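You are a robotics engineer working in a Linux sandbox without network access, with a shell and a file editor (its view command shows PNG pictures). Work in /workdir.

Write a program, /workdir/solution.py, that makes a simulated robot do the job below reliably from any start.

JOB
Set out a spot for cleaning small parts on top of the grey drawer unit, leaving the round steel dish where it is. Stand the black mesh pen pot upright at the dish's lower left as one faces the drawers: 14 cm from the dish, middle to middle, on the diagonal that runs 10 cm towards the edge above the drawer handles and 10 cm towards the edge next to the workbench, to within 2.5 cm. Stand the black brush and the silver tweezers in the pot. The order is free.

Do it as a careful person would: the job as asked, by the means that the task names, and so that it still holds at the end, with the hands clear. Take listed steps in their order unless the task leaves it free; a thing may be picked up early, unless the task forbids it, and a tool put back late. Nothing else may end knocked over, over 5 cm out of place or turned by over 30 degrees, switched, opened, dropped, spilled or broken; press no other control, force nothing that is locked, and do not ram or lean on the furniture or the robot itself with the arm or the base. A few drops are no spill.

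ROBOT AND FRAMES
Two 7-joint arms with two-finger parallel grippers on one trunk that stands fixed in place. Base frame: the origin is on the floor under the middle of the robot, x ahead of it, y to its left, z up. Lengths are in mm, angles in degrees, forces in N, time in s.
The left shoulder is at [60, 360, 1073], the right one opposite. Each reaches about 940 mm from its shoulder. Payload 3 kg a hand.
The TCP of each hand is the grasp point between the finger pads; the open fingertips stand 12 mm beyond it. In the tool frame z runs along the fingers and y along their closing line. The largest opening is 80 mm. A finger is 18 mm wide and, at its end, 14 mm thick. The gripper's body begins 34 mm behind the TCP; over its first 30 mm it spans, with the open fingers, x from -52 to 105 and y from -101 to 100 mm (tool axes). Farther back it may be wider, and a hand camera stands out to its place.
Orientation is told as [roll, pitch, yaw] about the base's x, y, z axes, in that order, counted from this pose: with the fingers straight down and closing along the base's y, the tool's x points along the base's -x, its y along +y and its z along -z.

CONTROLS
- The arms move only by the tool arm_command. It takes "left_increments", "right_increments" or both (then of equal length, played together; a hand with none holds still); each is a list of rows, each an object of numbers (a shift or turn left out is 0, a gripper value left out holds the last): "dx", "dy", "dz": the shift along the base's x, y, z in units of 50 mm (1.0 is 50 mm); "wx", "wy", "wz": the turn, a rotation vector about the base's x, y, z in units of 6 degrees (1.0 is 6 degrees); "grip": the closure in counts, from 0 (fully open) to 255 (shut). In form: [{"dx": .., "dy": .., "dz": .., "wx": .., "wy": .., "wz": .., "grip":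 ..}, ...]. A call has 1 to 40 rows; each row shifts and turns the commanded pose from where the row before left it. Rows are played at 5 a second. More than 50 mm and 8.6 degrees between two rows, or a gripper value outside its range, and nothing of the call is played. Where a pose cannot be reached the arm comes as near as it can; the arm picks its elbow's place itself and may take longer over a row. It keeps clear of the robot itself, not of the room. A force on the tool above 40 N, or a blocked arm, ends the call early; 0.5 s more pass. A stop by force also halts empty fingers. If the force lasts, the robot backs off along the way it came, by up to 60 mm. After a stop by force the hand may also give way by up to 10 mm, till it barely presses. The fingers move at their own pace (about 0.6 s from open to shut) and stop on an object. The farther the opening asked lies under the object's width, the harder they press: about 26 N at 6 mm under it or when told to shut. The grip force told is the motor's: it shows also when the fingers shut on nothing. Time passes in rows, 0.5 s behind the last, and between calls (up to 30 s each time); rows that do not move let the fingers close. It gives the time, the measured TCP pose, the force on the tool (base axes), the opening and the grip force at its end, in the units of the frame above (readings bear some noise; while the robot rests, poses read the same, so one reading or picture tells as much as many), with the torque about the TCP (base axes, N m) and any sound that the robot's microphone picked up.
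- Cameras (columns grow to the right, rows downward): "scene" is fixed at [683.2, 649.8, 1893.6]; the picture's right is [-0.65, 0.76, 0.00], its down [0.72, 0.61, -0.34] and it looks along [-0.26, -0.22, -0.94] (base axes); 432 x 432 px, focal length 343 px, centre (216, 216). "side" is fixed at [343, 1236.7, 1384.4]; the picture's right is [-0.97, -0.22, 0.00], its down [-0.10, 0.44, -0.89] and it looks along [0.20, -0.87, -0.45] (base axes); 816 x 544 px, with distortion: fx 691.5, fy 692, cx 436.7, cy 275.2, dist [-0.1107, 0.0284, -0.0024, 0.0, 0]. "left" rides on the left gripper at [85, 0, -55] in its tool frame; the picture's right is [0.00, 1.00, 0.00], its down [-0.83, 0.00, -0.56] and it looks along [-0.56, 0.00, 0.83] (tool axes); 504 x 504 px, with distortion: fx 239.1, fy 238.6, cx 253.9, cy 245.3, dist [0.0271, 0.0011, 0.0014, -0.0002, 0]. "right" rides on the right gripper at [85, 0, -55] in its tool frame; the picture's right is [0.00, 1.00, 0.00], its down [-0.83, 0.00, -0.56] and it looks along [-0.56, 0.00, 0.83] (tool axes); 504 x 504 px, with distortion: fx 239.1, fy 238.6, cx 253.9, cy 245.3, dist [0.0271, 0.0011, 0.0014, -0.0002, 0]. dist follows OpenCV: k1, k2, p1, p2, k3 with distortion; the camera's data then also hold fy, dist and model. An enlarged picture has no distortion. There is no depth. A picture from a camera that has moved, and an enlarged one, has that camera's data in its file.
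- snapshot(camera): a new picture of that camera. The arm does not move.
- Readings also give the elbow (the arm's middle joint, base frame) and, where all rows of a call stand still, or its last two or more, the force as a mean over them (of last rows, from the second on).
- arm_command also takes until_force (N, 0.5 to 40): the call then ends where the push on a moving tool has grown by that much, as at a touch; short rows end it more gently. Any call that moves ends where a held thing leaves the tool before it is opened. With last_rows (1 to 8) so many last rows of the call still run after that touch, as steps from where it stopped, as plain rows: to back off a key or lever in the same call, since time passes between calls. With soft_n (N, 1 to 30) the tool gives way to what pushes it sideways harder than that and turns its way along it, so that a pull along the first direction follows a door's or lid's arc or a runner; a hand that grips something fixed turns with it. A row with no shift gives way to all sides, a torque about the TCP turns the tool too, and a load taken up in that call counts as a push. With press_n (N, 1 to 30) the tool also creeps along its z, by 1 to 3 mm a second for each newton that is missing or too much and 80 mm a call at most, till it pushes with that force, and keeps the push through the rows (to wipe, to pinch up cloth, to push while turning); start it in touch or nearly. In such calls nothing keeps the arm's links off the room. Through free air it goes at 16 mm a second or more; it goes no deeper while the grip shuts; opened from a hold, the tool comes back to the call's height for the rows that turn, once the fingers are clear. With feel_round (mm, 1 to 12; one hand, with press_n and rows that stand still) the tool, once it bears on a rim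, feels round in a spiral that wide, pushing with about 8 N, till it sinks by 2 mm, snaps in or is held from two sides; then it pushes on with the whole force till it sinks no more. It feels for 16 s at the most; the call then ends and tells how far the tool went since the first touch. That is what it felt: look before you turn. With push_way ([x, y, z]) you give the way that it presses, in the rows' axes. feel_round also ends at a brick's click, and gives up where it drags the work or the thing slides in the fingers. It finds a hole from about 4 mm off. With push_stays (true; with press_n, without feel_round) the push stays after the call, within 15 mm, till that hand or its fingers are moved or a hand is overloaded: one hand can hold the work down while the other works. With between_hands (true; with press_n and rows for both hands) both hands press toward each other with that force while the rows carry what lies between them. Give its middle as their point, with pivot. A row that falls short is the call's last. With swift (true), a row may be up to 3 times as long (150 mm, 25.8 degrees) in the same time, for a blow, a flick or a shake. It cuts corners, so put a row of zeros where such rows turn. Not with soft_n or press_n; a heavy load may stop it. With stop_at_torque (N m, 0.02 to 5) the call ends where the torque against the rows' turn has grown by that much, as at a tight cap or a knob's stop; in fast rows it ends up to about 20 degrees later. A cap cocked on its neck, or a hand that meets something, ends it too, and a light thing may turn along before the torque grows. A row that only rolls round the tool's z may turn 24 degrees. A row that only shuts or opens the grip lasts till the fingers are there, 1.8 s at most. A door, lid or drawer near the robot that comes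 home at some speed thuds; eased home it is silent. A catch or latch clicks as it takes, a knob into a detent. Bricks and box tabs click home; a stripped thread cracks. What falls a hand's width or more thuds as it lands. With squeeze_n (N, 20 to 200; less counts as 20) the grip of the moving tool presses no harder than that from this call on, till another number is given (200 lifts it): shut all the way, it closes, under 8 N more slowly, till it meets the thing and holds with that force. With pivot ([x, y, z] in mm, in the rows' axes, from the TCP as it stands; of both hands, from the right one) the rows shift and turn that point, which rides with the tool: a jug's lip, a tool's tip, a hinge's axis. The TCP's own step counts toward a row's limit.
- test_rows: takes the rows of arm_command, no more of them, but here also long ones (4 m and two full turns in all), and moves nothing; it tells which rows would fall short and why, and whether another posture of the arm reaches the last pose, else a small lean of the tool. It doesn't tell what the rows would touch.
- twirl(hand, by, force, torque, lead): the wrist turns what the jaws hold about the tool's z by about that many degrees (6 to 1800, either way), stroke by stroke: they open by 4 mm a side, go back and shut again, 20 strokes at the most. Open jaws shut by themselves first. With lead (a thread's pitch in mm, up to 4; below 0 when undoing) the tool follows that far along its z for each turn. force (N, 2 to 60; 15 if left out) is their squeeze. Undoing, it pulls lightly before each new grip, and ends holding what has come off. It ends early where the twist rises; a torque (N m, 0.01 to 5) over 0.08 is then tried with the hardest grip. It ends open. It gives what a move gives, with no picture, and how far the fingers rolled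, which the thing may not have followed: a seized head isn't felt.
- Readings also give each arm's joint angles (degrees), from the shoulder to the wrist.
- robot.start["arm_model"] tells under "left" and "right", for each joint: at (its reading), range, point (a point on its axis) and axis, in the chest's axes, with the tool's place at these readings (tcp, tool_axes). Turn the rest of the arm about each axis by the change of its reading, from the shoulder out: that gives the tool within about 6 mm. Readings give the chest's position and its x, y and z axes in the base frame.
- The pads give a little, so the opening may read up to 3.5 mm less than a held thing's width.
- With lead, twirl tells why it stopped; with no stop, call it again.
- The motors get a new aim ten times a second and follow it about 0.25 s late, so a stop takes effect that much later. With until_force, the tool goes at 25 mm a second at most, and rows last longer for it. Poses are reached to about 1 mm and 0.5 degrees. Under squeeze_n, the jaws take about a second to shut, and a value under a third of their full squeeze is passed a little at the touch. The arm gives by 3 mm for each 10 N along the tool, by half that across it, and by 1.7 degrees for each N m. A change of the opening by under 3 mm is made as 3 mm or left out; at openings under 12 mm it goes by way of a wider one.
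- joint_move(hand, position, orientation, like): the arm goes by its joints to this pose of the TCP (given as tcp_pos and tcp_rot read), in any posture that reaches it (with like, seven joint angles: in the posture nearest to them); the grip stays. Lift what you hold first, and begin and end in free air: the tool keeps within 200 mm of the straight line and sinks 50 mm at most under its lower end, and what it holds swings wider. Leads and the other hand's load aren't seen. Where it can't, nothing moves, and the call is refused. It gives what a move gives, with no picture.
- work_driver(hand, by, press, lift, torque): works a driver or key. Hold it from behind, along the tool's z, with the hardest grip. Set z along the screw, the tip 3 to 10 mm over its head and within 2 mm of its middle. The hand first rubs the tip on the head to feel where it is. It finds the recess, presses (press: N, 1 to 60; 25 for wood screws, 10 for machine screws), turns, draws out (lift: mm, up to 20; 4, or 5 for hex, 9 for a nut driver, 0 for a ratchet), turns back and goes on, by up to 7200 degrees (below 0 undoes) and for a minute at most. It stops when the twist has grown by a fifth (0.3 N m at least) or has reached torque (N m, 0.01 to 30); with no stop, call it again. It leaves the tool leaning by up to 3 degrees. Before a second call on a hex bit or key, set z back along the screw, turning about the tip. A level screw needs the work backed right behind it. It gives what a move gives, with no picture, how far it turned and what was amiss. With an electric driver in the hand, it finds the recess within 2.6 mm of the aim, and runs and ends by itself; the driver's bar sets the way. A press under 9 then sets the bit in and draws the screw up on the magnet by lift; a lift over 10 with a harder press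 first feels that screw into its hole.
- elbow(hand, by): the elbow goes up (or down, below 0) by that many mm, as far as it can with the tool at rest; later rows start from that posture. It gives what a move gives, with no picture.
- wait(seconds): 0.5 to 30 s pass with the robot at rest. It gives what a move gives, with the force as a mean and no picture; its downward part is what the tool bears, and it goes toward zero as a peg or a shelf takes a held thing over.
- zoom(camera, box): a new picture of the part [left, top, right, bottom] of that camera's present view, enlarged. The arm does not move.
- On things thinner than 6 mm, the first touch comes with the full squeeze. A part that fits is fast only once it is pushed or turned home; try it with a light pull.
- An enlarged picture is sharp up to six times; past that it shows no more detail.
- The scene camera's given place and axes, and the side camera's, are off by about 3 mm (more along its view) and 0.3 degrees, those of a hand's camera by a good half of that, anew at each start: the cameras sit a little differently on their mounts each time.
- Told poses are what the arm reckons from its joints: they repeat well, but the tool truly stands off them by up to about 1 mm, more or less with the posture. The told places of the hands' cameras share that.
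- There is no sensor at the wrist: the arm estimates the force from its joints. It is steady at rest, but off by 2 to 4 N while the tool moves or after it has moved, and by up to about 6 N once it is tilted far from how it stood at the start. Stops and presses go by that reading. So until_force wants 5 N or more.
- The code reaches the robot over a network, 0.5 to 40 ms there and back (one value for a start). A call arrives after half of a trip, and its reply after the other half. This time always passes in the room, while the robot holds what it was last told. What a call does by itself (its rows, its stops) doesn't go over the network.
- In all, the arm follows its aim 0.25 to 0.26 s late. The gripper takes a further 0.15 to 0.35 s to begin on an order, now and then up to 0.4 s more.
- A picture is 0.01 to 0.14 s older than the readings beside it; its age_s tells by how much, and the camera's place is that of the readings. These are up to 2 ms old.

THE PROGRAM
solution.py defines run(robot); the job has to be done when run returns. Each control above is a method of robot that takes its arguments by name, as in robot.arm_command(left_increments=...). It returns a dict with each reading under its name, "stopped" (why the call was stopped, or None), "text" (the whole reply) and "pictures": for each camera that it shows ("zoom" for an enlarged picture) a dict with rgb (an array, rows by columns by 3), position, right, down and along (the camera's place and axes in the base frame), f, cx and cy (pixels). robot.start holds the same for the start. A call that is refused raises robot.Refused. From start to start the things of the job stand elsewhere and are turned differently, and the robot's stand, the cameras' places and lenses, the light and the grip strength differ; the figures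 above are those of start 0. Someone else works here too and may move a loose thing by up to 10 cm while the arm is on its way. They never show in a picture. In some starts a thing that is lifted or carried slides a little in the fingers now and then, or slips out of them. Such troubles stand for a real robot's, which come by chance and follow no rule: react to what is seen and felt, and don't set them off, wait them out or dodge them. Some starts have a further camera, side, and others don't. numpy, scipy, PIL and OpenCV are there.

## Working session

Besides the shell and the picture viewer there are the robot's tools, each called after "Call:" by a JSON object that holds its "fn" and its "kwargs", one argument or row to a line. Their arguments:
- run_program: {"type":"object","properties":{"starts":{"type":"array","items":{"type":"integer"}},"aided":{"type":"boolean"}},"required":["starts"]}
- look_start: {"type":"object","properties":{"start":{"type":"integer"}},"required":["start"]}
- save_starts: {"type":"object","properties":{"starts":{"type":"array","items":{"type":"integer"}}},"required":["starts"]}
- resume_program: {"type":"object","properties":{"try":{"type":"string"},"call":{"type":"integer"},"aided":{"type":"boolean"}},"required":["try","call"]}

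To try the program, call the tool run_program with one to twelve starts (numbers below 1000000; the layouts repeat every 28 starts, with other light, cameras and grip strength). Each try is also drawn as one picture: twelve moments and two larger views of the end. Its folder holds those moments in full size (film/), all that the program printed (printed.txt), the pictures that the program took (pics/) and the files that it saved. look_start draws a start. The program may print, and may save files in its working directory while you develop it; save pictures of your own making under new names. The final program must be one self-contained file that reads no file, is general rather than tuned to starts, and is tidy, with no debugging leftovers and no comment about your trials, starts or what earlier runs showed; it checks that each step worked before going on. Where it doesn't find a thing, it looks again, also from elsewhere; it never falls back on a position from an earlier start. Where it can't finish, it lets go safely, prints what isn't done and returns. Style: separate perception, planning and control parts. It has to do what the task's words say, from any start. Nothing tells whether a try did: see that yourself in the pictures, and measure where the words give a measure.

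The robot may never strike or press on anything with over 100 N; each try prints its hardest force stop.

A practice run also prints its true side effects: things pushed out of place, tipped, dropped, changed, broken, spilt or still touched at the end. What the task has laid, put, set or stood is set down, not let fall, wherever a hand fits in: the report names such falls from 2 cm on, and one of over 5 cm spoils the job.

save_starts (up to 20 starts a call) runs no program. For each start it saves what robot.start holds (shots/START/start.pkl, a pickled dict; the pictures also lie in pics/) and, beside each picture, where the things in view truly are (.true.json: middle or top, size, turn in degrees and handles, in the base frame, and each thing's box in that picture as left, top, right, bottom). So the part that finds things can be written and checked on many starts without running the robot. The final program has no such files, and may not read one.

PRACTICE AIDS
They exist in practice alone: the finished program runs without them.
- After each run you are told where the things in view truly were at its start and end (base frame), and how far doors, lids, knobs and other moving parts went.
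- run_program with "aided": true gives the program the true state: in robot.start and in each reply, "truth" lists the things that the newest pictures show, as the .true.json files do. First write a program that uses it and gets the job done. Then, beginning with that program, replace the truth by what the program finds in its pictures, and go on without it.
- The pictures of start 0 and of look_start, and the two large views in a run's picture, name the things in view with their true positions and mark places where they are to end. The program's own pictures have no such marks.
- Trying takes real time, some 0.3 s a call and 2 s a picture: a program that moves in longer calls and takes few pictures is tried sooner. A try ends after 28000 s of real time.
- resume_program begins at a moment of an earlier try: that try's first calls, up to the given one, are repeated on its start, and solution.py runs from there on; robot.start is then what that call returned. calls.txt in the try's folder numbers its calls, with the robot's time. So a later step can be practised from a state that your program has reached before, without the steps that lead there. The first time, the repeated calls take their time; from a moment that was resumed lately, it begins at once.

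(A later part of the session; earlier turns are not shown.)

```bash
cd /workdir && cat src/1_see.py
```

```text
# ------------------------------------------------------------------------------------------
# Perception. Scores run from 0 (nothing there) to about 1 (a perfect match).
# ------------------------------------------------------------------------------------------

STICK_Z = TOP_Z + 4.0
ENOUGH = 0.5                # the score from which a thing counts as found
CLOSE = 30.0                # the reach of a search round a known place
AROUND = direction(np.arange(0.0, 360, 10))


@dataclass
class Find:
    """A thing's place as one picture shows it, and how well the picture matches."""
    place: object
    score: float


class View:
    """One picture as the logarithm of its brightness; NaN stands for what is not seen."""

    def __init__(self, picture, offset=0.0):
        self.position = np.array(picture["position"], float) + offset
        self.axes = np.array([picture[axis] for axis in ("right", "down", "along")], float)
        self.focal = np.array([picture["f"], picture.get("fy", picture["f"])])
        self.middle = np.array([picture["cx"], picture["cy"]]) - 0.5
        self.lens = picture.get("dist", np.zeros(5))
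        self.light = np.log(np.asarray(picture["rgb"], np.float32).mean(axis=2) + 8)

    def project(self, points):
        x, y, depth = np.moveaxis((points - self.position) @ self.axes.T, -1, 0)
        depth = np.where(np.hypot(x, y) < 2.5 * depth, depth, np.nan)
        x, y = x / depth, y / depth
        k1, k2, p1, p2, k3 = self.lens
        r2 = x * x + y * y
        radial = 1 + r2 * (k1 + r2 * (k2 + r2 * k3))
        bent = [x * radial + 2 * p1 * x * y + p2 * (r2 + 2 * x * x),
                y * radial + p1 * (r2 + 2 * y * y) + 2 * p2 * x * y]
        return np.stack(bent, axis=-1) * self.focal + self.middle

    def without(self, outlines):
        """The picture less what lies in or behind the hulls of these sets of points."""
        mask = np.zeros(self.light.shape, np.uint8)
        for outline in outlines:
            pixels = self.project(outline)
            pixels = pixels[np.isfinite(pixels[:, 0])]
            if len(pixels) > 2:
                cv2.fillConvexPoly(mask, cv2.convexHull(np.round(pixels).astype(np.int32)), 1)
        view = copy(self)
        view.light = np.where(cv2.dilate(mask, disc(5)) > 0, np.nan, self.light)
        return view

    def sample(self, points):
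        pixels = np.nan_to_num(self.project(points), nan=-9.0)
        return ndimage.map_coordinates(self.light, [pixels[..., 1], pixels[..., 0]],
                                       order=1, cval=np.nan)


class Layer:
    """A feature image and the points of a pattern (x along its heading) where it is high or low."""

    def __init__(self, feature, high, low, weight=1.0):
        self.soft, self.sharp = (cv2.GaussianBlur(feature.astype(np.float32), (0, 0), blur)
                                 for blur in (1.0, 0.5))
        self.points = np.vstack([high, low])
        self.weights = weight * np.repeat([1 / len(high), -1 / len(low)], [len(high), len(low)])

    def turned(self, heading):
        return self.points @ direction(np.array([heading, heading + 90]))[:, :2]

    def response(self, heading, step):
        indices = np.round(self.turned(heading) / step).astype(int)
        half = np.abs(indices).max(axis=0)
        kernel = np.zeros(2 * half + 1, np.float32)
        np.add.at(kernel, tuple((indices + half).T), self.weights)
        return cv2.filter2D(self.soft, -1, kernel, borderType=cv2.BORDER_REPLICATE)


class Patch:
    """A square grid on a level plane, to which pictures are rectified."""

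    def __init__(self, centre, half, step, z):
        self.step, self.z = step, z
        self.origin = np.asarray(centre, float)[:2] - half
        self.size = int(2 * half / step) + 1
        self.cells = self.grid(np.arange(self.size))

    def grid(self, indices):
        return self.origin + self.step * np.stack(np.meshgrid(indices, indices, indexing="ij"), -1)

    def rectify(self, view):
        fine = view.sample(at_height(self.grid(np.arange(2 * self.size) / 2 - 0.25), self.z))
        return fine.reshape(self.size, 2, self.size, 2).mean(axis=(1, 3))

    def read(self, image, points):
        indices = np.moveaxis((points - self.origin) / self.step, -1, 0)
        return ndimage.map_coordinates(image, indices, order=1, mode="nearest")

    def match(self, layers, headings, allowed, tries=6):
        """The place [x, y, heading] where the layers' pattern fits best."""
        peaks = []
        for heading in headings:
            response = sum(layer.response(heading, self.step) for layer in layers)
            response = np.where(allowed(heading), response, -1)
            best = np.unravel_index(response.argmax(), response.shape)
            peaks.append((response[best], *self.cells[best], heading))

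        def misfit(place):
            return -sum(self.read(layer.sharp, place[:2] + layer.turned(place[2])) @ layer.weights
                        for layer in layers)

        spread = np.vstack([np.zeros(3), np.diag([2 * self.step, 2 * self.step, 1.5])])
        fits = [optimize.minimize(misfit, peak[1:], method="Nelder-Mead",
                                  options={"initial_simplex": peak[1:] + spread, "xatol": 0.1})
                for peak in np.array(sorted(peaks, reverse=True)[:tries])]
        best = min(fits, key=lambda fit: fit.fun)
        return Find(best.x, -best.fun)


def filled(image, value):
    return np.where(np.isnan(image), value, image).astype(np.float32)


def mirrored(xs, ys):
    xs, ys = np.broadcast_arrays(xs, ys)
    return np.vstack([np.column_stack([xs, side * ys]) for side in (-1, 1)])


def disc(diameter):
    return cv2.getStructuringElement(cv2.MORPH_ELLIPSE, (diameter, diameter))


# -- the unit's top and the bench ----------------------------------------------------------

def top_outline(margin):
    """Points along the three edges of the top that stand out against the floor."""
    depth, width = TOP_HALF
    across = np.arange(5.0, width - 10, 10)
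    return np.vstack([mirrored(np.arange(10 - depth, depth - 5, 10), width + margin),
                      mirrored(depth + margin, across)])


def find_top(views):
    """The top is brighter than what lies beyond its front and sides; its back meets the wall."""
    patch = Patch((550.0, 0.0), 950.0, 5.0, TOP_Z)
    total, count = np.zeros((2, patch.size, patch.size), np.float32)
    for view in views:
        light = patch.rectify(view)
        seen = np.isfinite(light).astype(np.float32)
        near = [cv2.GaussianBlur(image, (0, 0), 3.0) for image in (filled(light, 0), seen)]
        total += np.clip(filled(light - near[0] / np.maximum(near[1], 1e-3), 0) / 0.12, -0.5, 0.5)
        count += seen
    edges = Layer(total / np.maximum(count, 1), top_outline(-7.0), top_outline(7.0))
    best = patch.match([edges], np.arange(0.0, 360, 2),
                       lambda heading: patch.cells @ direction(heading)[:2] < TOP_HALF[0] / 2)
    return Find(Top(best.place[:2], best.place[2]), best.score)


def map_gear(view, top):
    """The distance from equipment on the bench: wherever no bare bench is seen, cables apart."""
    patch = Patch((0.0, 0.0), 900.0, 6.0, TOP_Z)
    light = view.sample(at_height(top.base(patch.cells), TOP_Z))
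    front, left = np.moveaxis(patch.cells, -1, 0)
    level = np.nanmedian(light[(np.abs(patch.cells) < TOP_HALF).all(axis=-1)])
    taken = (left > TOP_HALF[1] + 55) & (front < TOP_HALF[0] + 200) & ~(light > level - 0.35)
    taken = ndimage.binary_opening(taken, disc(7))
    distances = patch.step * (ndimage.distance_transform_edt(~taken)
                              - ndimage.distance_transform_edt(taken))
    return lambda local: patch.read(distances, local)


# -- the round things ----------------------------------------------------------------------

def ring_contrast(view, centres, bright, dark, full):
    """For each centre and bearing: how much brighter one circle (radius, z) is than another."""
    light = [view.sample(at_height(centres, 0)[:, None] + radius * AROUND + np.multiply.outer(z, UP))
             for radius, z in (bright, dark)]
    return np.clip((light[0] - light[1]) / full, -0.6, 1)


def pot_contrast(view, centres, blur):
    """The pot's foot and rim, each darker than what is seen just outside it."""
    facing = (view.position[:2] - centres) @ AROUND[:, :2].T > POT.radius
    foot_z, rim_z = np.where(facing, TOP_Z + 1, POT_BAND_Z), POT.rim_z - 2
    return np.hstack([
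        ring_contrast(view, centres, (POT.radius + blur, foot_z), (POT.radius - blur, foot_z), 0.45),
        ring_contrast(view, centres, (POT.radius + blur + 1, rim_z), (POT.radius - 1.5, rim_z), 0.45)])


def dish_contrast(view, centres, blur):
    """The dish's wall, darker than its floor and than the top beside its rim."""
    return np.hstack([
        ring_contrast(view, centres, (DISH_FLOOR_RADIUS - blur, TOP_Z + 2),
                      (DISH_FLOOR_RADIUS + blur, TOP_Z + 4), 0.3),
        ring_contrast(view, centres, (DISH.radius + blur, DISH.rim_z),
                      (DISH.radius - blur, DISH.rim_z), 0.3)])


def find_round(view, contrast, top, near, reach, least_seen=0.7):
    """The middle of a round thing, searched from coarse to fine."""
    for step, blur in ((5.0, 4.0), (1.0, 2.5)):
        centres = Patch(near, reach, step, TOP_Z).cells.reshape(-1, 2)
        values = contrast(view, centres, blur)
        seen = np.maximum(np.isfinite(values).sum(axis=1), least_seen * values.shape[1])
        scores = np.where(top.inset(centres) > 0, np.nansum(values, axis=1) / seen, 0)
        best = scores >= scores.max() - 0.02 * (step == 1)
        near, reach = centres[best].mean(axis=0), 7.0
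    return Find(near, scores.max())


# -- the sticks ----------------------------------------------------------------------------

def tweezers_layers(light, seen, on_top):
    """Two blades that part from the joint, often bright, with a shadow between them."""
    xs, beyond = np.arange(-59.0, 56, 2), np.arange(63.0, 73, 2)
    gap = np.interp(xs, [-63, 9, 60], [0.5, 4.4, 4.0])
    ridges = np.clip(cv2.morphologyEx(light, cv2.MORPH_TOPHAT, disc(5)) / 0.1, 0, 1)
    shadow = np.clip(cv2.morphologyEx(light, cv2.MORPH_BLACKHAT, disc(17)) / 0.3, 0, 1)
    between = np.vstack([mirrored(xs, 0.0), mirrored(xs, np.maximum(gap - 2.5, 0))])
    ends = [mirrored(-beyond - 4, y) for y in (0.5, 1.5)] + [mirrored(beyond - 4, y) for y in (0.5, 4)]
    return [Layer(np.where(seen, ridges, 0.2), mirrored(xs, gap),
                  np.vstack([mirrored(xs, gap + 3), mirrored(xs[gap > 3], 0.5)]), 0.6),
            Layer(np.where(on_top, shadow, 0.3), between,
                  np.vstack([mirrored(xs, gap + 6), *ends]), 0.6)]


def bar_layers(feature, on_top):
    """A bar of a stick's size in which the feature is high."""
    xs, beyond = np.arange(-61.0, 62, 2), np.array([-70.0, -67, -64.5, 64.5, 67, 70])
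    around = [mirrored(xs, y) for y in (8.5, 11.5)] + [mirrored(beyond, y) for y in (1, 2.5, 4)]
    return [Layer(np.where(on_top, np.clip(feature, 0, 1), 0.5),
                  np.vstack([mirrored(xs, y) for y in (1.5, 4)]), np.vstack(around))]


def find_stick(view, kind, top, near, reach):
    """The tweezers or the brush, lying with its middle within reach of a point."""
    patch = Patch(near, reach + 80, 1.0, STICK_Z)
    light, inset = patch.rectify(view), top.inset(patch.cells)
    seen = np.isfinite(light)
    allowed = (inset > 0) & (np.abs(patch.cells - near).max(axis=-1) <= reach)
    if not (seen & allowed).any():
        return Find(None, 0.0)
    nearest = ndimage.distance_transform_edt(~seen, return_distances=False, return_indices=True)
    light, on_top = light[tuple(nearest)].astype(np.float32), seen & (inset > 0)
    match = partial(patch.match, allowed=lambda _: allowed)
    if kind is BRUSH:
        dark = cv2.morphologyEx(light, cv2.MORPH_BLACKHAT, disc(27)) / 0.8
        best = match(bar_layers(dark, on_top), np.arange(0.0, 180, 6))
        return Find(oriented_brush(view, top, best.place[:2], best.place[2]), best.score)
    best = match(tweezers_layers(light, seen, on_top), np.arange(0.0, 360, 4))
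    if best.score < 0.63:                   # lying flat, they show only as a bar of fine detail
        fine, coarse = (cv2.GaussianBlur(light, (0, 0), blur) for blur in (0.7, 2.0))
        flat = match(bar_layers(np.abs(fine - coarse) / 0.045, seen & (inset > 6)),
                     np.arange(0.0, 180, 4))
        best = max(best, flat, key=lambda found: found.score)
    return Find(Stick.lying(kind, best.place[:2], best.place[2]), best.score)


def oriented_brush(view, top, centre, heading):
    """The brush with its tufted end as the head, placed by the end of its flat handle."""
    along, across = np.arange(-110.0, 110.1, 0.5), np.arange(-12.0, 12.1, 0.5)
    points = at_height(centre, STICK_Z) + along[:, None, None] * direction(heading) \
        + across[:, None] * direction(heading + 90)
    light = view.sample(points)
    soft = ndimage.gaussian_filter(light, 1.2)
    rough = np.minimum(np.abs(np.roll(soft, 2, 0) - np.roll(soft, -3, 0)), 0.2)
    rough = rough[:, np.abs(across) < 7].mean(axis=1) + 0.004
    tufts = np.nan_to_num(np.log(rough / np.median(rough[np.abs(along) < 20]) / 1.6))
    if (tufts * np.sign(along))[(np.abs(along) > 30) & (np.abs(along) < 57)].sum() > 0:
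        heading, light, points = heading + 180, light[::-1], points[::-1]
    handle = light[:, np.abs(across) < 3].mean(axis=1)
    rise = np.nan_to_num(np.roll(handle, -3) - np.roll(handle, 3))
    rise[(along < 45) | (along > 106) | (top.inset(points[:, 0]) < 5)] = 0
    shift = along[rise.argmax()] - BRUSH.length / 2 if rise.max() > 0.35 else 0.0
    return Stick.lying(BRUSH, centre + shift * direction(heading)[:2], heading)


def mouth_picture(view, pot):
    """What is seen through the pot's mouth, against the brightness of the top around it."""
    patch = Patch(pot, 60.0, 1.0, POT.rim_z)
    light, radius = patch.rectify(view), distance(patch.cells, pot)
    light = ndimage.gaussian_filter(light, 1.3)
    return np.where(radius < POT_WALL_RADIUS - 4, light - np.nanmedian(light[radius > 50]), np.nan)


def changed_area(before, after):
    """The area of the pot's mouth that has turned clearly brighter or darker."""
    return sum(int((sign * after - ndimage.maximum_filter(filled(sign * before, 9), 4) > 0.1).sum())
               for sign in (1, -1))


def find_thing(view, thing, world, near, reach, enough=ENOUGH):
    """The place of a thing whose middle lies within reach of a point, or None."""
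    if thing in KINDS:
        found = find_stick(view.without(world.outlines(thing)), thing, world.top, near, reach)
    else:
        contrast = pot_contrast if thing is POT else dish_contrast
        found = find_round(view, contrast, world.top, near, reach)
    return found.place if found.score > enough else None


class Eyes:
    """Takes the pictures, and keeps what is known of the things up to date."""

    def __init__(self, body):
        self.body = body
        self.scene = View(body.robot.start["pictures"]["scene"])
        self.offset = np.zeros(3)           # the scene camera's error, as a hand camera shows it
        self.aligned = False
        self.mouth = None

    def view(self, picture, offset=0.0):
        arms = self.body.arms().values()
        return View(picture, offset).without([part for arm in arms for part in arm.outlines()])

    def snapshot(self, camera):
        return self.view(self.body.snapshot(camera), self.offset * (camera == "scene"))

    def zoom(self, centre, reach):
        """The scene camera's enlarged view of things whose middle is within reach of a point."""
        ring = np.vstack([at_height(centre, z) + (reach + out) * AROUND
                          for z, out in ((TOP_Z, 75), (POT.rim_z, 45))])
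        pixels, limits = self.scene.project(ring - self.offset), self.scene.light.shape[::-1]
        size = int(min(np.ptp(pixels, axis=0).max(), *limits))
        corner = np.clip((pixels.min(axis=0) + pixels.max(axis=0) - size) / 2, 0,
                         np.subtract(limits, size)).astype(int)
        return self.view(self.body.zoom("scene", [*corner, *(corner + size)]), self.offset)

    def find_room(self, views):
        """The top and the bench's equipment in these views, the first from above; or None."""
        found = find_top(views)
        return World(found.place, map_gear(views[0], found.place)) if found.score > 0.4 else None

    def survey(self, world, things):
        """Finds the things with the scene camera, and tells which it could not."""
        zoom = cache(lambda x, y, reach: self.zoom((x, y), reach))
        known = {thing: world.places.pop(thing) for thing in things if thing in world.places}
        tiles = [(world.top.base(spot), 135.0) for spot in product((200, 0, -200), (0, 175, -175))]
        for thing in things:
            areas = [(middle_of(known[thing]), CLOSE)] if thing in known else []
            for centre, reach in areas + (tiles if thing in KINDS else [(world.top.centre, 400.0)]):
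                place = find_thing(zoom(*centre, reach), thing, world, centre, reach)
                if place is not None and distance(middle_of(place), centre) > CLOSE / 2:
                    centre, reach = middle_of(place), CLOSE
                    place = find_thing(zoom(*centre, reach), thing, world, centre, reach)
                if place is None:
                    continue
                if thing is POT:
                    self.mouth = mouth_picture(zoom(*centre, reach), place)
                elif thing in KINDS and thing in known \
                        and distance(place.centre, known[thing].centre) < CLOSE / 2:
                    place = place.pointing_like(known[thing])
                world.places[thing] = place
                break
        return [thing for thing in things if thing not in world.places]

    def search(self, side, world, things, spot):
        """Finds the things round a spot with a hand camera, and tells which it could not."""
        view = self.snapshot(side)
        for thing in things:
            place = find_thing(view, thing, world, spot, 190.0)
            if place is not None:
                world.places[thing] = place
        return [thing for thing in things if thing not in world.places]

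    def refine(self, side, world, thing):
        """Measures a thing from close by, and tells whether it is still where it was."""
        view, known = self.snapshot(side), world.places[thing]
        points = known.points(20) if thing in KINDS else at_height(known, TOP_Z) + thing.radius * AROUND
        if np.isfinite(view.without(world.outlines(thing)).sample(points)).mean() < 0.85:
            return True
        place = find_thing(view, thing, world, middle_of(known), 25.0, 0.75 * ENOUGH)
        if place is None:
            return False
        shift, turn = middle_of(place) - middle_of(known), 0.0
        if thing in KINDS:
            place = place.pointing_like(known)
            turn = abs(wrap(place.heading - known.heading))
        stayed = np.linalg.norm(shift) < 16 and turn < 8
        if stayed and not self.aligned:
            self.aligned, self.offset = True, at_height(shift, 0)
            world.places = {other: there + shift for other, there in world.places.items()}
        world.places[thing] = place
        return stayed

    def rim_below(self, side, world):
        """The pot's middle, from as much of its rim as a hand over its mouth can see; or None."""
        found = find_round(self.snapshot(side), pot_contrast, world.top, world.pot, 10.0, 0.15)
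        return found.place if found.score > ENOUGH else None

    def glance(self, world, thing):
        """Measures a thing anew with the scene camera, if the arms leave it in sight."""
        near = middle_of(world.places[thing])
        place = find_thing(self.zoom(near, 110.0), thing, world, near, 110.0)
        if place is not None:
            world.places[thing] = place
```

```bash
cd /workdir && cat src/2_plan.py
```

```text
# ------------------------------------------------------------------------------------------
# Planning. Costs under 1 are comfortable, and an infinite cost rules a path out.
# ------------------------------------------------------------------------------------------

PARK = {"left": make_pose([330, 380, 1180], 0), "right": make_pose([330, -380, 1180], 0)}
TRAVEL_Z, CARRY_Z = TOP_Z + 210.0, TOP_Z + 60.0
HOVER = 75.0                # height over a grip from which the hand camera first checks it
STICK_OPENINGS = (36.0, 24.0)
RIM_OPENING = 30.0
RAKE_OPENING = 50.0
TIP_GAP = 1.8               # between the fingertips and the top when gripping a lying thing
DOUBTFUL = 20.0             # the cost of a path that the arm's model cannot follow
NO_LOAD = np.zeros((0, 4))


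@dataclass
class Plan:
    """A way to a first pose of work (route), the poses of the work, and the posture after it."""
    side: str
    route: np.ndarray
    work: np.ndarray
    joints: np.ndarray
    cost: float
    choice: object = None


@dataclass(frozen=True)
class Pinch:
    """A grip on a lying stick, this far from its head."""
    along: float
    pitch: float
    flipped: bool = False
    opening: float = STICK_OPENINGS[0]

    def pose(self, stick):
        return lowered(make_pose(stick.head + self.along * stick.axis,
                                 stick.heading + (0 if self.flipped else 180), self.pitch))


@dataclass(frozen=True)
class Rake:
    """The open fingertips beside a lying stick, to draw it away across its length."""
    towards: float                          # counted from the stick's heading
    behind: float
    pitch: float
    flipped: bool
    opening: float = RAKE_OPENING

    def way(self, stick):
        return direction(stick.heading + self.towards)

    def pose(self, stick):
        spot = at_height(stick.centre, TOP_Z) - self.behind * self.way(stick)
        yaw = stick.heading + self.towards + 180 * self.flipped
        return lowered(holding_pose(FINGERTIPS.mean(axis=0), spot, yaw, self.pitch))


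@dataclass(frozen=True)
class RimGrip:
    """A grip on the pot's wall from above, at this bearing from its middle."""
    around: float
    depth: float
    flipped: bool
    opening: float = RIM_OPENING

    def pose(self, pot):
        position = at_height(pot, POT.rim_z - self.depth) + POT_WALL_RADIUS * direction(self.around)
        return make_pose(position, self.around + (90 if self.flipped else -90))


def lowered(pose):
    """The pose at the height where the fingertips just clear the top."""
    return shifted(pose, UP * (TOP_Z + TIP_GAP - to_base(pose, FINGERTIPS)[:, 2].min()))


def shortfall(value, wanted, needed):
    """A cost that is 0 from the wanted value up, 1 at the needed one and infinite below."""
    return np.where(value < needed, np.inf, np.clip((wanted - value) / (wanted - needed), 0, 1) ** 2)


def subdivide(paths, shift, turn):
    """The poses along straight legs between waypoints, no more than a shift and a turn apart."""
    legs = []
    for start, end in zip(np.moveaxis(paths[..., :-1, :], -2, 0),
                          np.moveaxis(paths[..., 1:, :], -2, 0)):
        span = end - start
        count = max(np.linalg.norm(span[..., :3], axis=-1).max() / shift,
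                    np.linalg.norm(span[..., 3:], axis=-1).max() / turn, 1)
        shares = np.linspace(0, 1, int(np.ceil(count)) + 1)[1:, None]
        legs.append(start[..., None, :] + shares * span[..., None, :])
    return np.concatenate(legs, axis=-2)


def column_distance(beside, above):
    """Distance from an upright solid, given how far points lie beside it and above it."""
    return np.where((beside > 0) & (above > 0), np.hypot(beside, above), np.maximum(beside, above))


def room_distance(world, points):
    """Distance of points from the wall behind the unit and the equipment on the bench."""
    local = world.top.local(points)
    gear = column_distance(world.gear(local), points[..., 2] - BENCH_GEAR_Z)
    return np.minimum(local[..., 0] + TOP_HALF[0] + WALL_GAP, gear)


def things_distance(world, points, ignore=()):
    """Distance of points from the things on the top."""
    z = points[..., 2]
    gaps = [np.full(z.shape, 1e3)]
    if world.dish is not None:
        gaps.append(column_distance(distance(points, world.dish) - DISH.radius, z - DISH.rim_z))
    if world.pot is not None and POT not in ignore:
        wall = np.abs(distance(points, world.pot) - POT_WALL_RADIUS) - 2.0
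        gaps.append(column_distance(wall, z - POT.rim_z))
        gaps += [segment_distance(points, stick.head, stick.foot) - stick.kind.width / 2
                 for stick in world.standing if stick.kind not in ignore]
    for stick in world.lying:
        if stick.kind not in ignore:
            beside = segment_distance(points[..., :2], stick.head[:2], stick.foot[:2])
            gaps.append(column_distance(beside - stick.kind.width / 2,
                                        z - TOP_Z - stick.kind.height))
    return np.min(gaps, axis=0)


def stick_load(pose, stick):
    """Balls in the tool frame that cover a stick gripped at this pose, from head to foot."""
    points = to_tool(pose, stick.points(13))
    return np.column_stack([points, np.full(len(points), stick.kind.width / 2)])


def pot_load(pose, pot):
    """Balls in the tool frame that cover the foot of the pot gripped at this pose."""
    ring = at_height(pot, TOP_Z + 4) + (POT.radius - 4) * direction(np.arange(0.0, 360, 30))
    return np.column_stack([to_tool(pose, ring), np.full(len(ring), 4.0)])


def holding_pose(point, place, yaw, pitch):
    """The pose of this orientation that brings a point of the tool frame to a place."""
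    pose = make_pose(place, yaw, pitch)
    return shifted(pose, -tool_axes(pose) @ point)


def settled(kind, pose, load, pot):
    """How a stick let go at this pose comes to lean across the pot, relative to the pot."""
    ends = to_base(pose, load[[0, -1], :3]) - at_height(pot, 0)
    rest, foot = (at_height(direction(bearing(end - other / 2)) * (POT_WALL_RADIUS - 5), z)
                  for end, other, z in zip(ends, ends[::-1], (POT.rim_z, POT_FLOOR_Z)))
    return Stick(kind, foot + kind.length * (rest - foot) / np.linalg.norm(rest - foot), foot)


class Planner:
    """Chooses among candidate poses the ones that an arm reaches with the most room to spare.

    Some variety in the costs makes it choose differently after a step has failed repeatedly.
    """

    def __init__(self, world, arms, variety=0.0):
        self.world, self.arms, self.variety = world, arms, variety
        self.random = np.random.default_rng(int(100 * variety))

    def supposing(self, places):
        """A planner for the case that things stand at these places."""
        return Planner(replace(self.world, places={**self.world.places, **places}), self.arms)

    def after(self, plan):
        """A planner for the moment at which this plan has been carried out."""
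        arm = replace(self.arms[plan.side], pose=plan.work[-1], joints=plan.joints)
        return Planner(self.world, {**self.arms, plan.side: arm})

    # -- rating ------------------------------------------------------------------------

    def hand_cost(self, poses, opening, load=NO_LOAD, ignore=()):
        """How closely the hand and its load pass the room and the things, for each path."""
        balls = np.vstack([HAND_BALLS, finger_balls(opening), load])
        points = to_base(poses, balls[:, :3])
        room = (room_distance(self.world, points) - balls[:, 3]).min(axis=(-1, -2))
        things = (things_distance(self.world, points, ignore) - balls[:, 3]).min(axis=(-1, -2))
        floor = (points[..., 2] - balls[:, 3])[..., :len(HAND_BALLS)].min(axis=(-1, -2)) - TOP_Z
        return 2 * shortfall(room, 55, 8) + 2 * shortfall(things, 14, 2) + shortfall(floor, 12, 4)

    def arm_cost(self, side, poses, ignore=()):
        """How near the arm comes to its limits, the room and the other arm; and its last posture."""
        arm = self.arms[side]
        other = next(state for name, state in self.arms.items() if name != side).balls()
        other = other[other[:, 3] > 20]
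        joints, axes = np.tile(arm.joints, (len(poses), 1)), tool_axes(poses)
        postures, misses, links = [], [], []
        for i in range(poses.shape[1]):
            joints, miss, centres = arm.chain.follow(joints, poses[:, i, :3], axes[:, i])
            postures.append(joints)
            misses.append(miss)
            links.append(centres[:, :MOVING_LINKS])
        postures, links = np.stack(postures, 1), np.stack(links, 1)
        low, high = arm.chain.limits.T
        slack = np.minimum(postures - low, high - postures).min(axis=(1, 2))
        reach = shortfall(slack, 20, 3) + 2 * shortfall(postures[..., 3].min(axis=1), 70, 36)
        reach = np.where(np.max(misses, axis=0) > 3, DOUBTFUL, np.minimum(reach, DOUBTFUL))
        radii = LINK_RADII[:MOVING_LINKS]
        room = np.minimum.reduce([room_distance(self.world, links), links[..., 2] - TOP_Z,
                                  things_distance(self.world, links, ignore)])
        room = (room - radii).min(axis=(1, 2))
        moving = np.concatenate([links, to_base(poses, np.array([[0, 0, -80.0]]))], axis=2)
        apart = np.linalg.norm(moving[..., None, :] - other[:, :3], axis=-1) - other[:, 3]
        apart = (apart.min(axis=3) - np.append(radii, 110)).min(axis=(1, 2))
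        travel = np.abs(np.diff(postures, axis=1)).sum(axis=(1, 2))
        return reach + travel / 1000 + 2 * shortfall(room, 60, 15) + shortfall(apart, 100, 0), joints

    def route_cost(self, route, opening, load, ignore):
        """The hand's cost on a route, and how badly a load would fall along it."""
        poses = subdivide(route, 20, 8)
        away = np.linalg.norm(poses[:, :3] - route[0, :3], axis=1) > 25
        poses = np.vstack([poses[away], route[-1]])
        cost = self.hand_cost(poses, opening, load, ignore)
        if len(load):
            points = to_base(poses, load[:, :3])
            middle, height = points.mean(axis=1), points[..., 2].min(axis=1) - TOP_Z
            spread = 40 + np.clip(height, 0, None) / 3
            edge = np.clip(1 - self.world.top.inset(middle) / spread, 0, 3)
            dish = np.clip(1 - (distance(middle, self.world.dish) - DISH.radius) / spread, 0, 1.5)
            cost += shortfall(height.min(), 20, 2) + (edge + dish / 2 + height / 400).sum() / 8
        return cost

    def routes(self, side, targets, loaded):
        """Ways from the present pose to each target, turning either way round, and their targets."""
        start, shoulder = self.arms[side].pose, self.arms[side].chain.shoulder
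        hub = shoulder + 480 * direction(bearing(self.world.top.centre - shoulder[:2]))
        found = []
        for index, target in enumerate(targets):
            change = wrap(target[3] - start[3])
            for turn in [change] + [change - 360 * np.sign(change)] * int(abs(change) > 30):
                end = np.array([*target[:3], start[3] + turn, *target[4:]])
                ways = []
                for height in (TRAVEL_Z, CARRY_Z)[:1 + loaded]:
                    rise, over = (shifted(p, UP * max(height - p[2], 0)) for p in (start, end))
                    ways.append([start, rise, (2 * rise + over) / 3, (rise + 2 * over) / 3, over, end])
                    if height == TRAVEL_Z:
                        via = at_height(hub, (rise[2] + over[2]) / 2)
                        ways.append([start, rise, [*via, *start[3:]], [*via, *end[3:]], over, end])
                    else:
                        stops = (end[:3] - 90 * direction(end[3]), (start[:3] + end[:3]) / 2,
                                 (start[:3] + at_height(self.world.top.centre, 0)) / 2)
                        ways += [[start, rise, [*stop[:2], rise[2], end[3], *start[4:]],
                                  [*stop[:2], *over[2:]], over, end] for stop in stops]
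                if distance(start, end) < 120 and abs(turn) < 45:
                    ways.append(np.linspace(start, end, 6))
                found += [(index, np.array(way)) for way in ways]
        return np.array([i for i, _ in found]), np.array([way for _, way in found])

    def choose(self, sides, works, costs, opening, load=NO_LOAD, ignore=(), limit=DOUBTFUL,
               choices=None, batch=32):
        """Plans for the candidate works (each some poses in a row), the best first."""
        works = np.array(works, float)
        if len(works) == 0:
            return []
        dense = subdivide(np.concatenate([works[:, :1], works], axis=1), 20, 10)
        costs = costs + self.hand_cost(dense, opening, load, ignore)
        costs += self.variety * self.random.random(len(costs))
        ranked = [i for i in np.argsort(costs, kind="stable") if np.isfinite(costs[i])]
        plans = []
        for first in range(0, len(ranked), batch):
            chosen = np.array(ranked[first:first + batch])
            for side in sides:
                which, routes = self.routes(side, works[chosen, 0], len(load) > 0)
                which = chosen[which]
                tails = works[which].copy()
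                tails[..., 3] += routes[:, -1:, 3] - tails[:, :1, 3]
                paths = subdivide(np.concatenate([routes, tails], axis=1), 70, 18)
                total, joints = self.arm_cost(side, paths, ignore)
                total += costs[which]
                for i in np.argsort(total)[:24 + 12 * len(load)]:
                    if total[i] < limit:
                        cost = total[i] + self.route_cost(routes[i], opening, load, ignore)
                        plans.append(Plan(side, routes[i, 1:], tails[i], joints[i], cost,
                                          choices and choices[which[i]]))
            plans = sorted((plan for plan in plans if plan.cost < limit), key=lambda p: p.cost)
            if plans and plans[0].cost < costs[chosen[-1]] + (2.5 if len(load) else 0.8):
                break
        return plans

    def picks(self, thing, grips, costs, sequel):
        """Plans for grips on a thing, rated together with the best of what has to follow."""
        place, rated = self.world.places[thing], []
        for opening in {grip.opening for grip in grips}:
            some = [i for i, grip in enumerate(grips) if grip.opening == opening]
            poses = np.array([grips[i].pose(place) for i in some])
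            works = np.stack([shifted(poses, UP * HOVER), poses], axis=1)
            rated += [plan for side in SIDES for plan in self.choose(
                [side], works, np.array(costs)[some], opening, ignore={thing} - {POT},
                choices=[grips[i] for i in some])]
        rated.sort(key=lambda plan: plan.cost)
        plans, tried = [], Counter()
        for plan in rated:
            if tried[plan.side, plan.choice] or tried[plan.side] >= 2 + 3 * (not plans):
                continue
            if plans and plan.cost > rated[0].cost + 1.5:
                break
            tried.update([plan.side, (plan.side, plan.choice)])
            following = sequel(self.after(plan), plan) if sequel else [plan]
            if following:
                plans.append((plan.cost + following[0].cost / 2, plan))
        return [plan for _, plan in sorted(plans, key=lambda pair: pair[0])]

    # -- moves -------------------------------------------------------------------------

    def park(self, side):
        spots = [[shifted(PARK[side], [dx, 0, 0])] for dx in (0, 50)]
        return self.choose([side], spots, np.array([0, 0.5]), self.arms[side].opening, limit=np.inf)

    def look(self, spot, height=300.0):
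        """Poses that give a hand camera a view of this spot from nearly above."""
        works, costs = [], []
        for yaw, pitch, back in product(np.arange(-180.0, 180, 30), (25.0, 10.0, -10.0), (0, 15)):
            slant = np.radians(25.0 - pitch + back)
            eye = at_height(spot, TOP_Z + height) + direction(yaw) * height * np.tan(slant)
            works.append([holding_pose(HAND_CAMERA, eye, yaw + 180, pitch)])
            costs.append(2 * slant)
        return self.choose(SIDES, works, np.array(costs), STICK_OPENINGS[0])

    # -- the pot -----------------------------------------------------------------------

    def pot_pick(self, target):
        """Grips on the pot's rim from which the same arm can also set it down at the target."""
        def carry(planner, plan):
            return planner.pot_carry(plan.side, pot_load(plan.work[-1], self.world.pot), target)

        depth = 8.0 if self.world.potted else 16.0
        grips = [RimGrip(around, depth, flipped)
                 for around, flipped in product(np.arange(0.0, 360, 20), (False, True))]
        return self.picks(POT, grips, np.zeros(len(grips)), carry)

    def pot_carry(self, side, load, target):
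        """Low ways for the held pot to the target, round or else over what lies between."""
        start, middle = self.arms[side].pose, load[:, :3].mean(axis=0)
        here, there = at_height(to_base(start, middle[None])[0], TOP_Z + 4), at_height(target, TOP_Z + 4)
        across = direction(bearing(there - here) + 90)
        paths, costs = [], []
        for turn, lift, aside in product(np.arange(-150.0, 151, 30), (12.0, 28.0, 42.0),
                                         (0, -60, 60, -120, 120, -180, 180)):
            via = (here + there) / 2 + aside * across
            if aside and self.world.top.inset(via) < POT.radius + 10:
                continue
            spots = [(here + UP * lift, 0), (via + UP * lift, turn / 2),
                     (there + UP * lift, turn), (there, turn)]
            paths.append([start] + [holding_pose(middle, spot, start[3] + by, 0) for spot, by in spots])
            costs.append(abs(turn) / 300 + abs(aside) / 300 + (lift - 12) / 15)
        paths = np.array(paths)
        total, joints = self.arm_cost(side, subdivide(paths, 60, 15), (POT,))
        total += costs + self.hand_cost(subdivide(paths[:, 1:], 15, 8), 0.0, load, (POT,))
        return [Plan(side, paths[i, 1:4], paths[i, 3:], joints[i], total[i])
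                for i in np.argsort(total)[:6] if total[i] < DOUBTFUL]

    def spare_spot(self):
        """A free spot near the pot where it is out of the way."""
        world = self.world
        spots = world.top.base(list(product(np.arange(-100.0, 221, 20), np.arange(-180.0, 181, 20))))
        room = np.min([distance(spots[:, None], stick.points()).min(axis=1) for stick in world.lying]
                      + [distance(spots, world.dish) + 60], axis=0)
        return spots[np.argmax(np.minimum(room, 200) - distance(spots, world.pot) / 10)]

    # -- the sticks --------------------------------------------------------------------

    def head_pick(self, kind):
        """Slanted grips on a stick's head, from which the same hand can stand it in the pot."""
        def insert(planner, plan):
            return planner.insertions(plan.side, kind,
                                      stick_load(plan.work[-1], self.world.places[kind]))

        grips = [Pinch(kind.grip_at, pitch) for pitch in (35.0, 40.0, 30.0, 25.0)]
        return self.picks(kind, grips, [abs(grip.pitch - 35) / 20 for grip in grips], insert)

    def any_pick(self, kind, with_sequel=True):
        """Any grips on a stick that are good enough to lay it somewhere handier."""
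        def lay(planner, plan):
            return planner.lay_down(plan.side, kind,
                                    stick_load(plan.work[-1], self.world.places[kind]))

        grips = [Pinch(*option) for option in product(
            np.linspace(14, kind.length - 14, 5), (0.0, -15.0, 15.0, 30.0, 42.0), (False, True),
            STICK_OPENINGS)]
        costs = [abs(grip.along - kind.length / 2) / 150 + abs(grip.pitch) / 100
                 + (STICK_OPENINGS[0] - grip.opening) / 15 for grip in grips]
        return self.picks(kind, grips, costs, lay if with_sequel else None)

    def rake_start(self, kind):
        """Places for the fingertips from which a stick that cannot be gripped is drawn free."""
        stick = self.world.places[kind]
        rakes = [Rake(*option) for option in product(
            (90.0, -90.0), (34.0, 22.0), (0.0, -20.0, 20.0, -40.0, 40.0), (False, True))]
        rakes = [rake for rake in rakes if self.raked(stick, rake)]
        if not rakes:
            return []
        poses = np.array([rake.pose(stick) for rake in rakes])
        costs = self.hand_cost(poses[:, None], RAKE_OPENING) + np.abs(poses[:, 5]) / 100 \
            + [self.raked(stick, rake)[0] for rake in rakes]
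        return self.picks(kind, rakes, costs, lambda planner, plan: planner.rake(plan.side, kind, plan.choice))

    def raked(self, stick, rake):
        """The best length by which to draw a stick, with the cost of where it then lies; or None."""
        world, options = self.world, []
        least = min(things_distance(world, stick.points(), (stick.kind,)).min() - 1, 20)
        for length in np.arange(10.0, 131, 10):
            moved = stick + length * rake.way(stick)
            points = moved.points()
            if things_distance(world, points, (stick.kind,)).min() < least:
                break
            grips = np.array([Pinch(along, 0.0, flipped).pose(moved)
                              for along, flipped in product((20, 60, 100), (False, True))])
            stretch = min(distance(moved.centre, arm.chain.shoulder) for arm in self.arms.values())
            cost = self.hand_cost(grips[:, None], STICK_OPENINGS[0], ignore=(stick.kind,)).min() \
                + shortfall(world.top.inset(points).min(), 60, 0) + shortfall(-stretch, -650, -950)
            if length >= 40 and np.isfinite(cost):
                options.append((float(cost) + length / 500, length))
        return min(options, default=None)

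    def rake(self, side, kind, rake):
        """The stroke that draws the stick from where the fingertips stand."""
        start, stick = self.arms[side].pose, self.world.places[kind]
        choice = self.raked(stick, rake)
        if choice is None:
            return []
        end = shifted(start, (choice[1] + rake.behind - 14) * rake.way(stick))
        path = subdivide(np.array([[start, end]]), 15, 8)
        cost, joints = self.arm_cost(side, path, (kind,))
        cost += self.hand_cost(path, RAKE_OPENING, ignore=(kind,))
        plan = Plan(side, start[None], end[None], joints[0], cost[0], stick + choice[1] * rake.way(stick))
        return [plan] if plan.cost < DOUBTFUL else []

    def in_the_way(self, stick):
        """Whether the pot cannot be set at its goal, or would keep the hands from this stick."""
        gap = distance(stick.points(), self.world.goal).min() - POT.radius
        if gap > 120:
            return False
        plans = self.supposing({POT: self.world.goal}).any_pick(stick.kind, with_sequel=False)
        return gap < 20 or not plans or plans[0].cost > 2.5

    def lay_down(self, side, kind, load):
        """Free spots where the held stick can be laid so that its head is easy to take."""
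        world, grip, middle = self.world, self.arms[side].pose, load[:, :3].mean(axis=0)
        rest_z = to_base(grip, middle[None])[0, 2]
        heading = bearing(tool_axes(grip) @ (load[-1, :3] - load[0, :3]))
        sticks = [Stick.lying(kind, world.top.base([front, left]), aim) for front, left, aim in product(
            np.arange(-150.0, 201, 50), np.arange(-150.0, 151, 50), np.arange(0.0, 360, 30))]
        sticks = [s for s in sticks if distance(s.points(), world.goal).min() > POT.radius + 45]
        regrips = np.array([Pinch(kind.grip_at, 35.0).pose(stick) for stick in sticks])[:, None]
        wrists = to_base(regrips[:, 0], np.array([[0, 0, -200.0]]))[:, 0]
        stretch = np.min([np.abs(distance(wrists, arm.chain.shoulder) - 480)
                          for arm in self.arms.values()], axis=0)
        costs = stretch / 150 + 3 * self.supposing({POT: world.goal}).hand_cost(
            regrips, STICK_OPENINGS[0], ignore=(kind,))
        handy = np.flatnonzero(costs < 2)
        ends = np.array([holding_pose(middle, at_height(sticks[i].centre, rest_z),
                                      grip[3] + sticks[i].heading - heading, grip[5])
                         for i in handy]).reshape(-1, 6)
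        works = np.stack([shifted(ends, UP * 40), ends], axis=1)
        return self.choose([side], works, costs[handy] + distance(ends, grip) / 600,
                           STICK_OPENINGS[0], load, (kind,))

    def insertions(self, side, kind, load):
        """Ways to slide the held stick into the pot until its foot is on the pot's floor."""
        world, foot = self.world, load[-1, :3]
        axis = (foot - load[0, :3]) / np.linalg.norm(foot - load[0, :3])
        upright = -np.degrees(np.arctan2(axis[0], axis[2]))
        spots = product((0.0, -10.0, 10.0), (0.0, -16.0, 16.0)) if world.potted else [(0.0, 0.0)]
        works, costs = [], []
        for yaw, lean, (along, aside) in product(np.arange(-180.0, 180, 15), (18.0, 10.0, 26.0), spots):
            middle = at_height(world.pot, 0) + along * direction(yaw) + aside * direction(yaw + 90)
            stops = ((5.0, POT.rim_z + 40), (5.0, POT.rim_z + 14),
                     (48 * np.tan(np.radians(lean)), POT_FLOOR_Z + 5))
            works.append([holding_pose(foot, middle - back * direction(yaw) + z * UP, yaw, upright + lean)
                          for back, z in stops])
            costs.append(abs(lean - 18) / 30 + np.hypot(along, aside) / 60)
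        return self.choose([side], works, np.array(costs), kind.release, load, (kind,))
```

Call:
{"fn": "resume_program", "kwargs": {
  "try": "006_start1",
  "call": 98
}}

```text
start 1: the program ran to its end; ended at 216 s after 74 calls; force stops 0; side effects: none; picture: runs/010_start1/film.png
truly, at the start (base frame, mm): pen pot middle [540.0, 28.0, 849.0], turned 24.0 degrees; top of the drawer unit top [728.0, -106.0, 800.0], turned 135.0 degrees; antistatic brush middle [878.0, 19.0, 809.0], turned 154.0 degrees; tweezers middle [501.0, -192.0, 803.0], turned -45.0 degrees; extractor fan middle [830.0, 372.0, 896.0], turned to -0.0 degrees (shut 0.0, open 360.0); steel parts dish middle [684.0, -86.0, 815.0], turned 135.0 degrees; fume extractor middle [827.0, 375.0, 890.0], turned -135.0 degrees; extractor key middle [764.0, 356.0, 828.0], slid to -0.0 (shut 0.0, open 2.0)
truly, at the end (base frame, mm): pen pot middle [687.0, 53.0, 849.0], turned 15.0 degrees; top of the drawer unit top [728.0, -106.0, 800.0], turned 135.0 degrees; antistatic brush middle [675.0, 48.0, 863.0], turned 105.0 degrees; tweezers middle [692.0, 54.0, 856.0], turned 19.0 degrees
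truly, parts that move: extractor fan turns from 0 (shut) to 360 (open) degrees: -0 at the start, -0 to -0 on the way, -0 at the end; extractor key slides from 0 (shut) to 2 (open) mm: -0 at the start, -0 to -0 on the way, -0 at the end; top drawer slides from 0 (shut) to 475 (open) mm: 0 at the start, 0 to 0 on the way, 0 at the end; second drawer slides from 0 (shut) to 475 (open) mm: 0 at the start, 0 to 0 on the way, 0 at the end; temperature dial turns from 0 (shut) to 250 (open) degrees: 0 at the start, 0 to 0 on the way, 0 at the end; third drawer slides from 0 (shut) to 475 (open) mm: 0 at the start, 0 to 0 on the way, 0 at the end
['stopped', 'text', 'time', 'left_tcp_pos', 'left_tcp_rot', 'left_ft_force', 'left_torque', 'left_opening', 'left_grip_force', 'left_joint angles', 'left_elbow', 'right_tcp_pos', 'right_tcp_rot', 'right_ft_force', 'right_torque', 'right_opening', 'right_grip_force', 'right_joint angles', 'right_elbow', "right joints allow a turn about the tool's z of", 'chest position', 'chest axes', 'pictures', 'arm_model']
```

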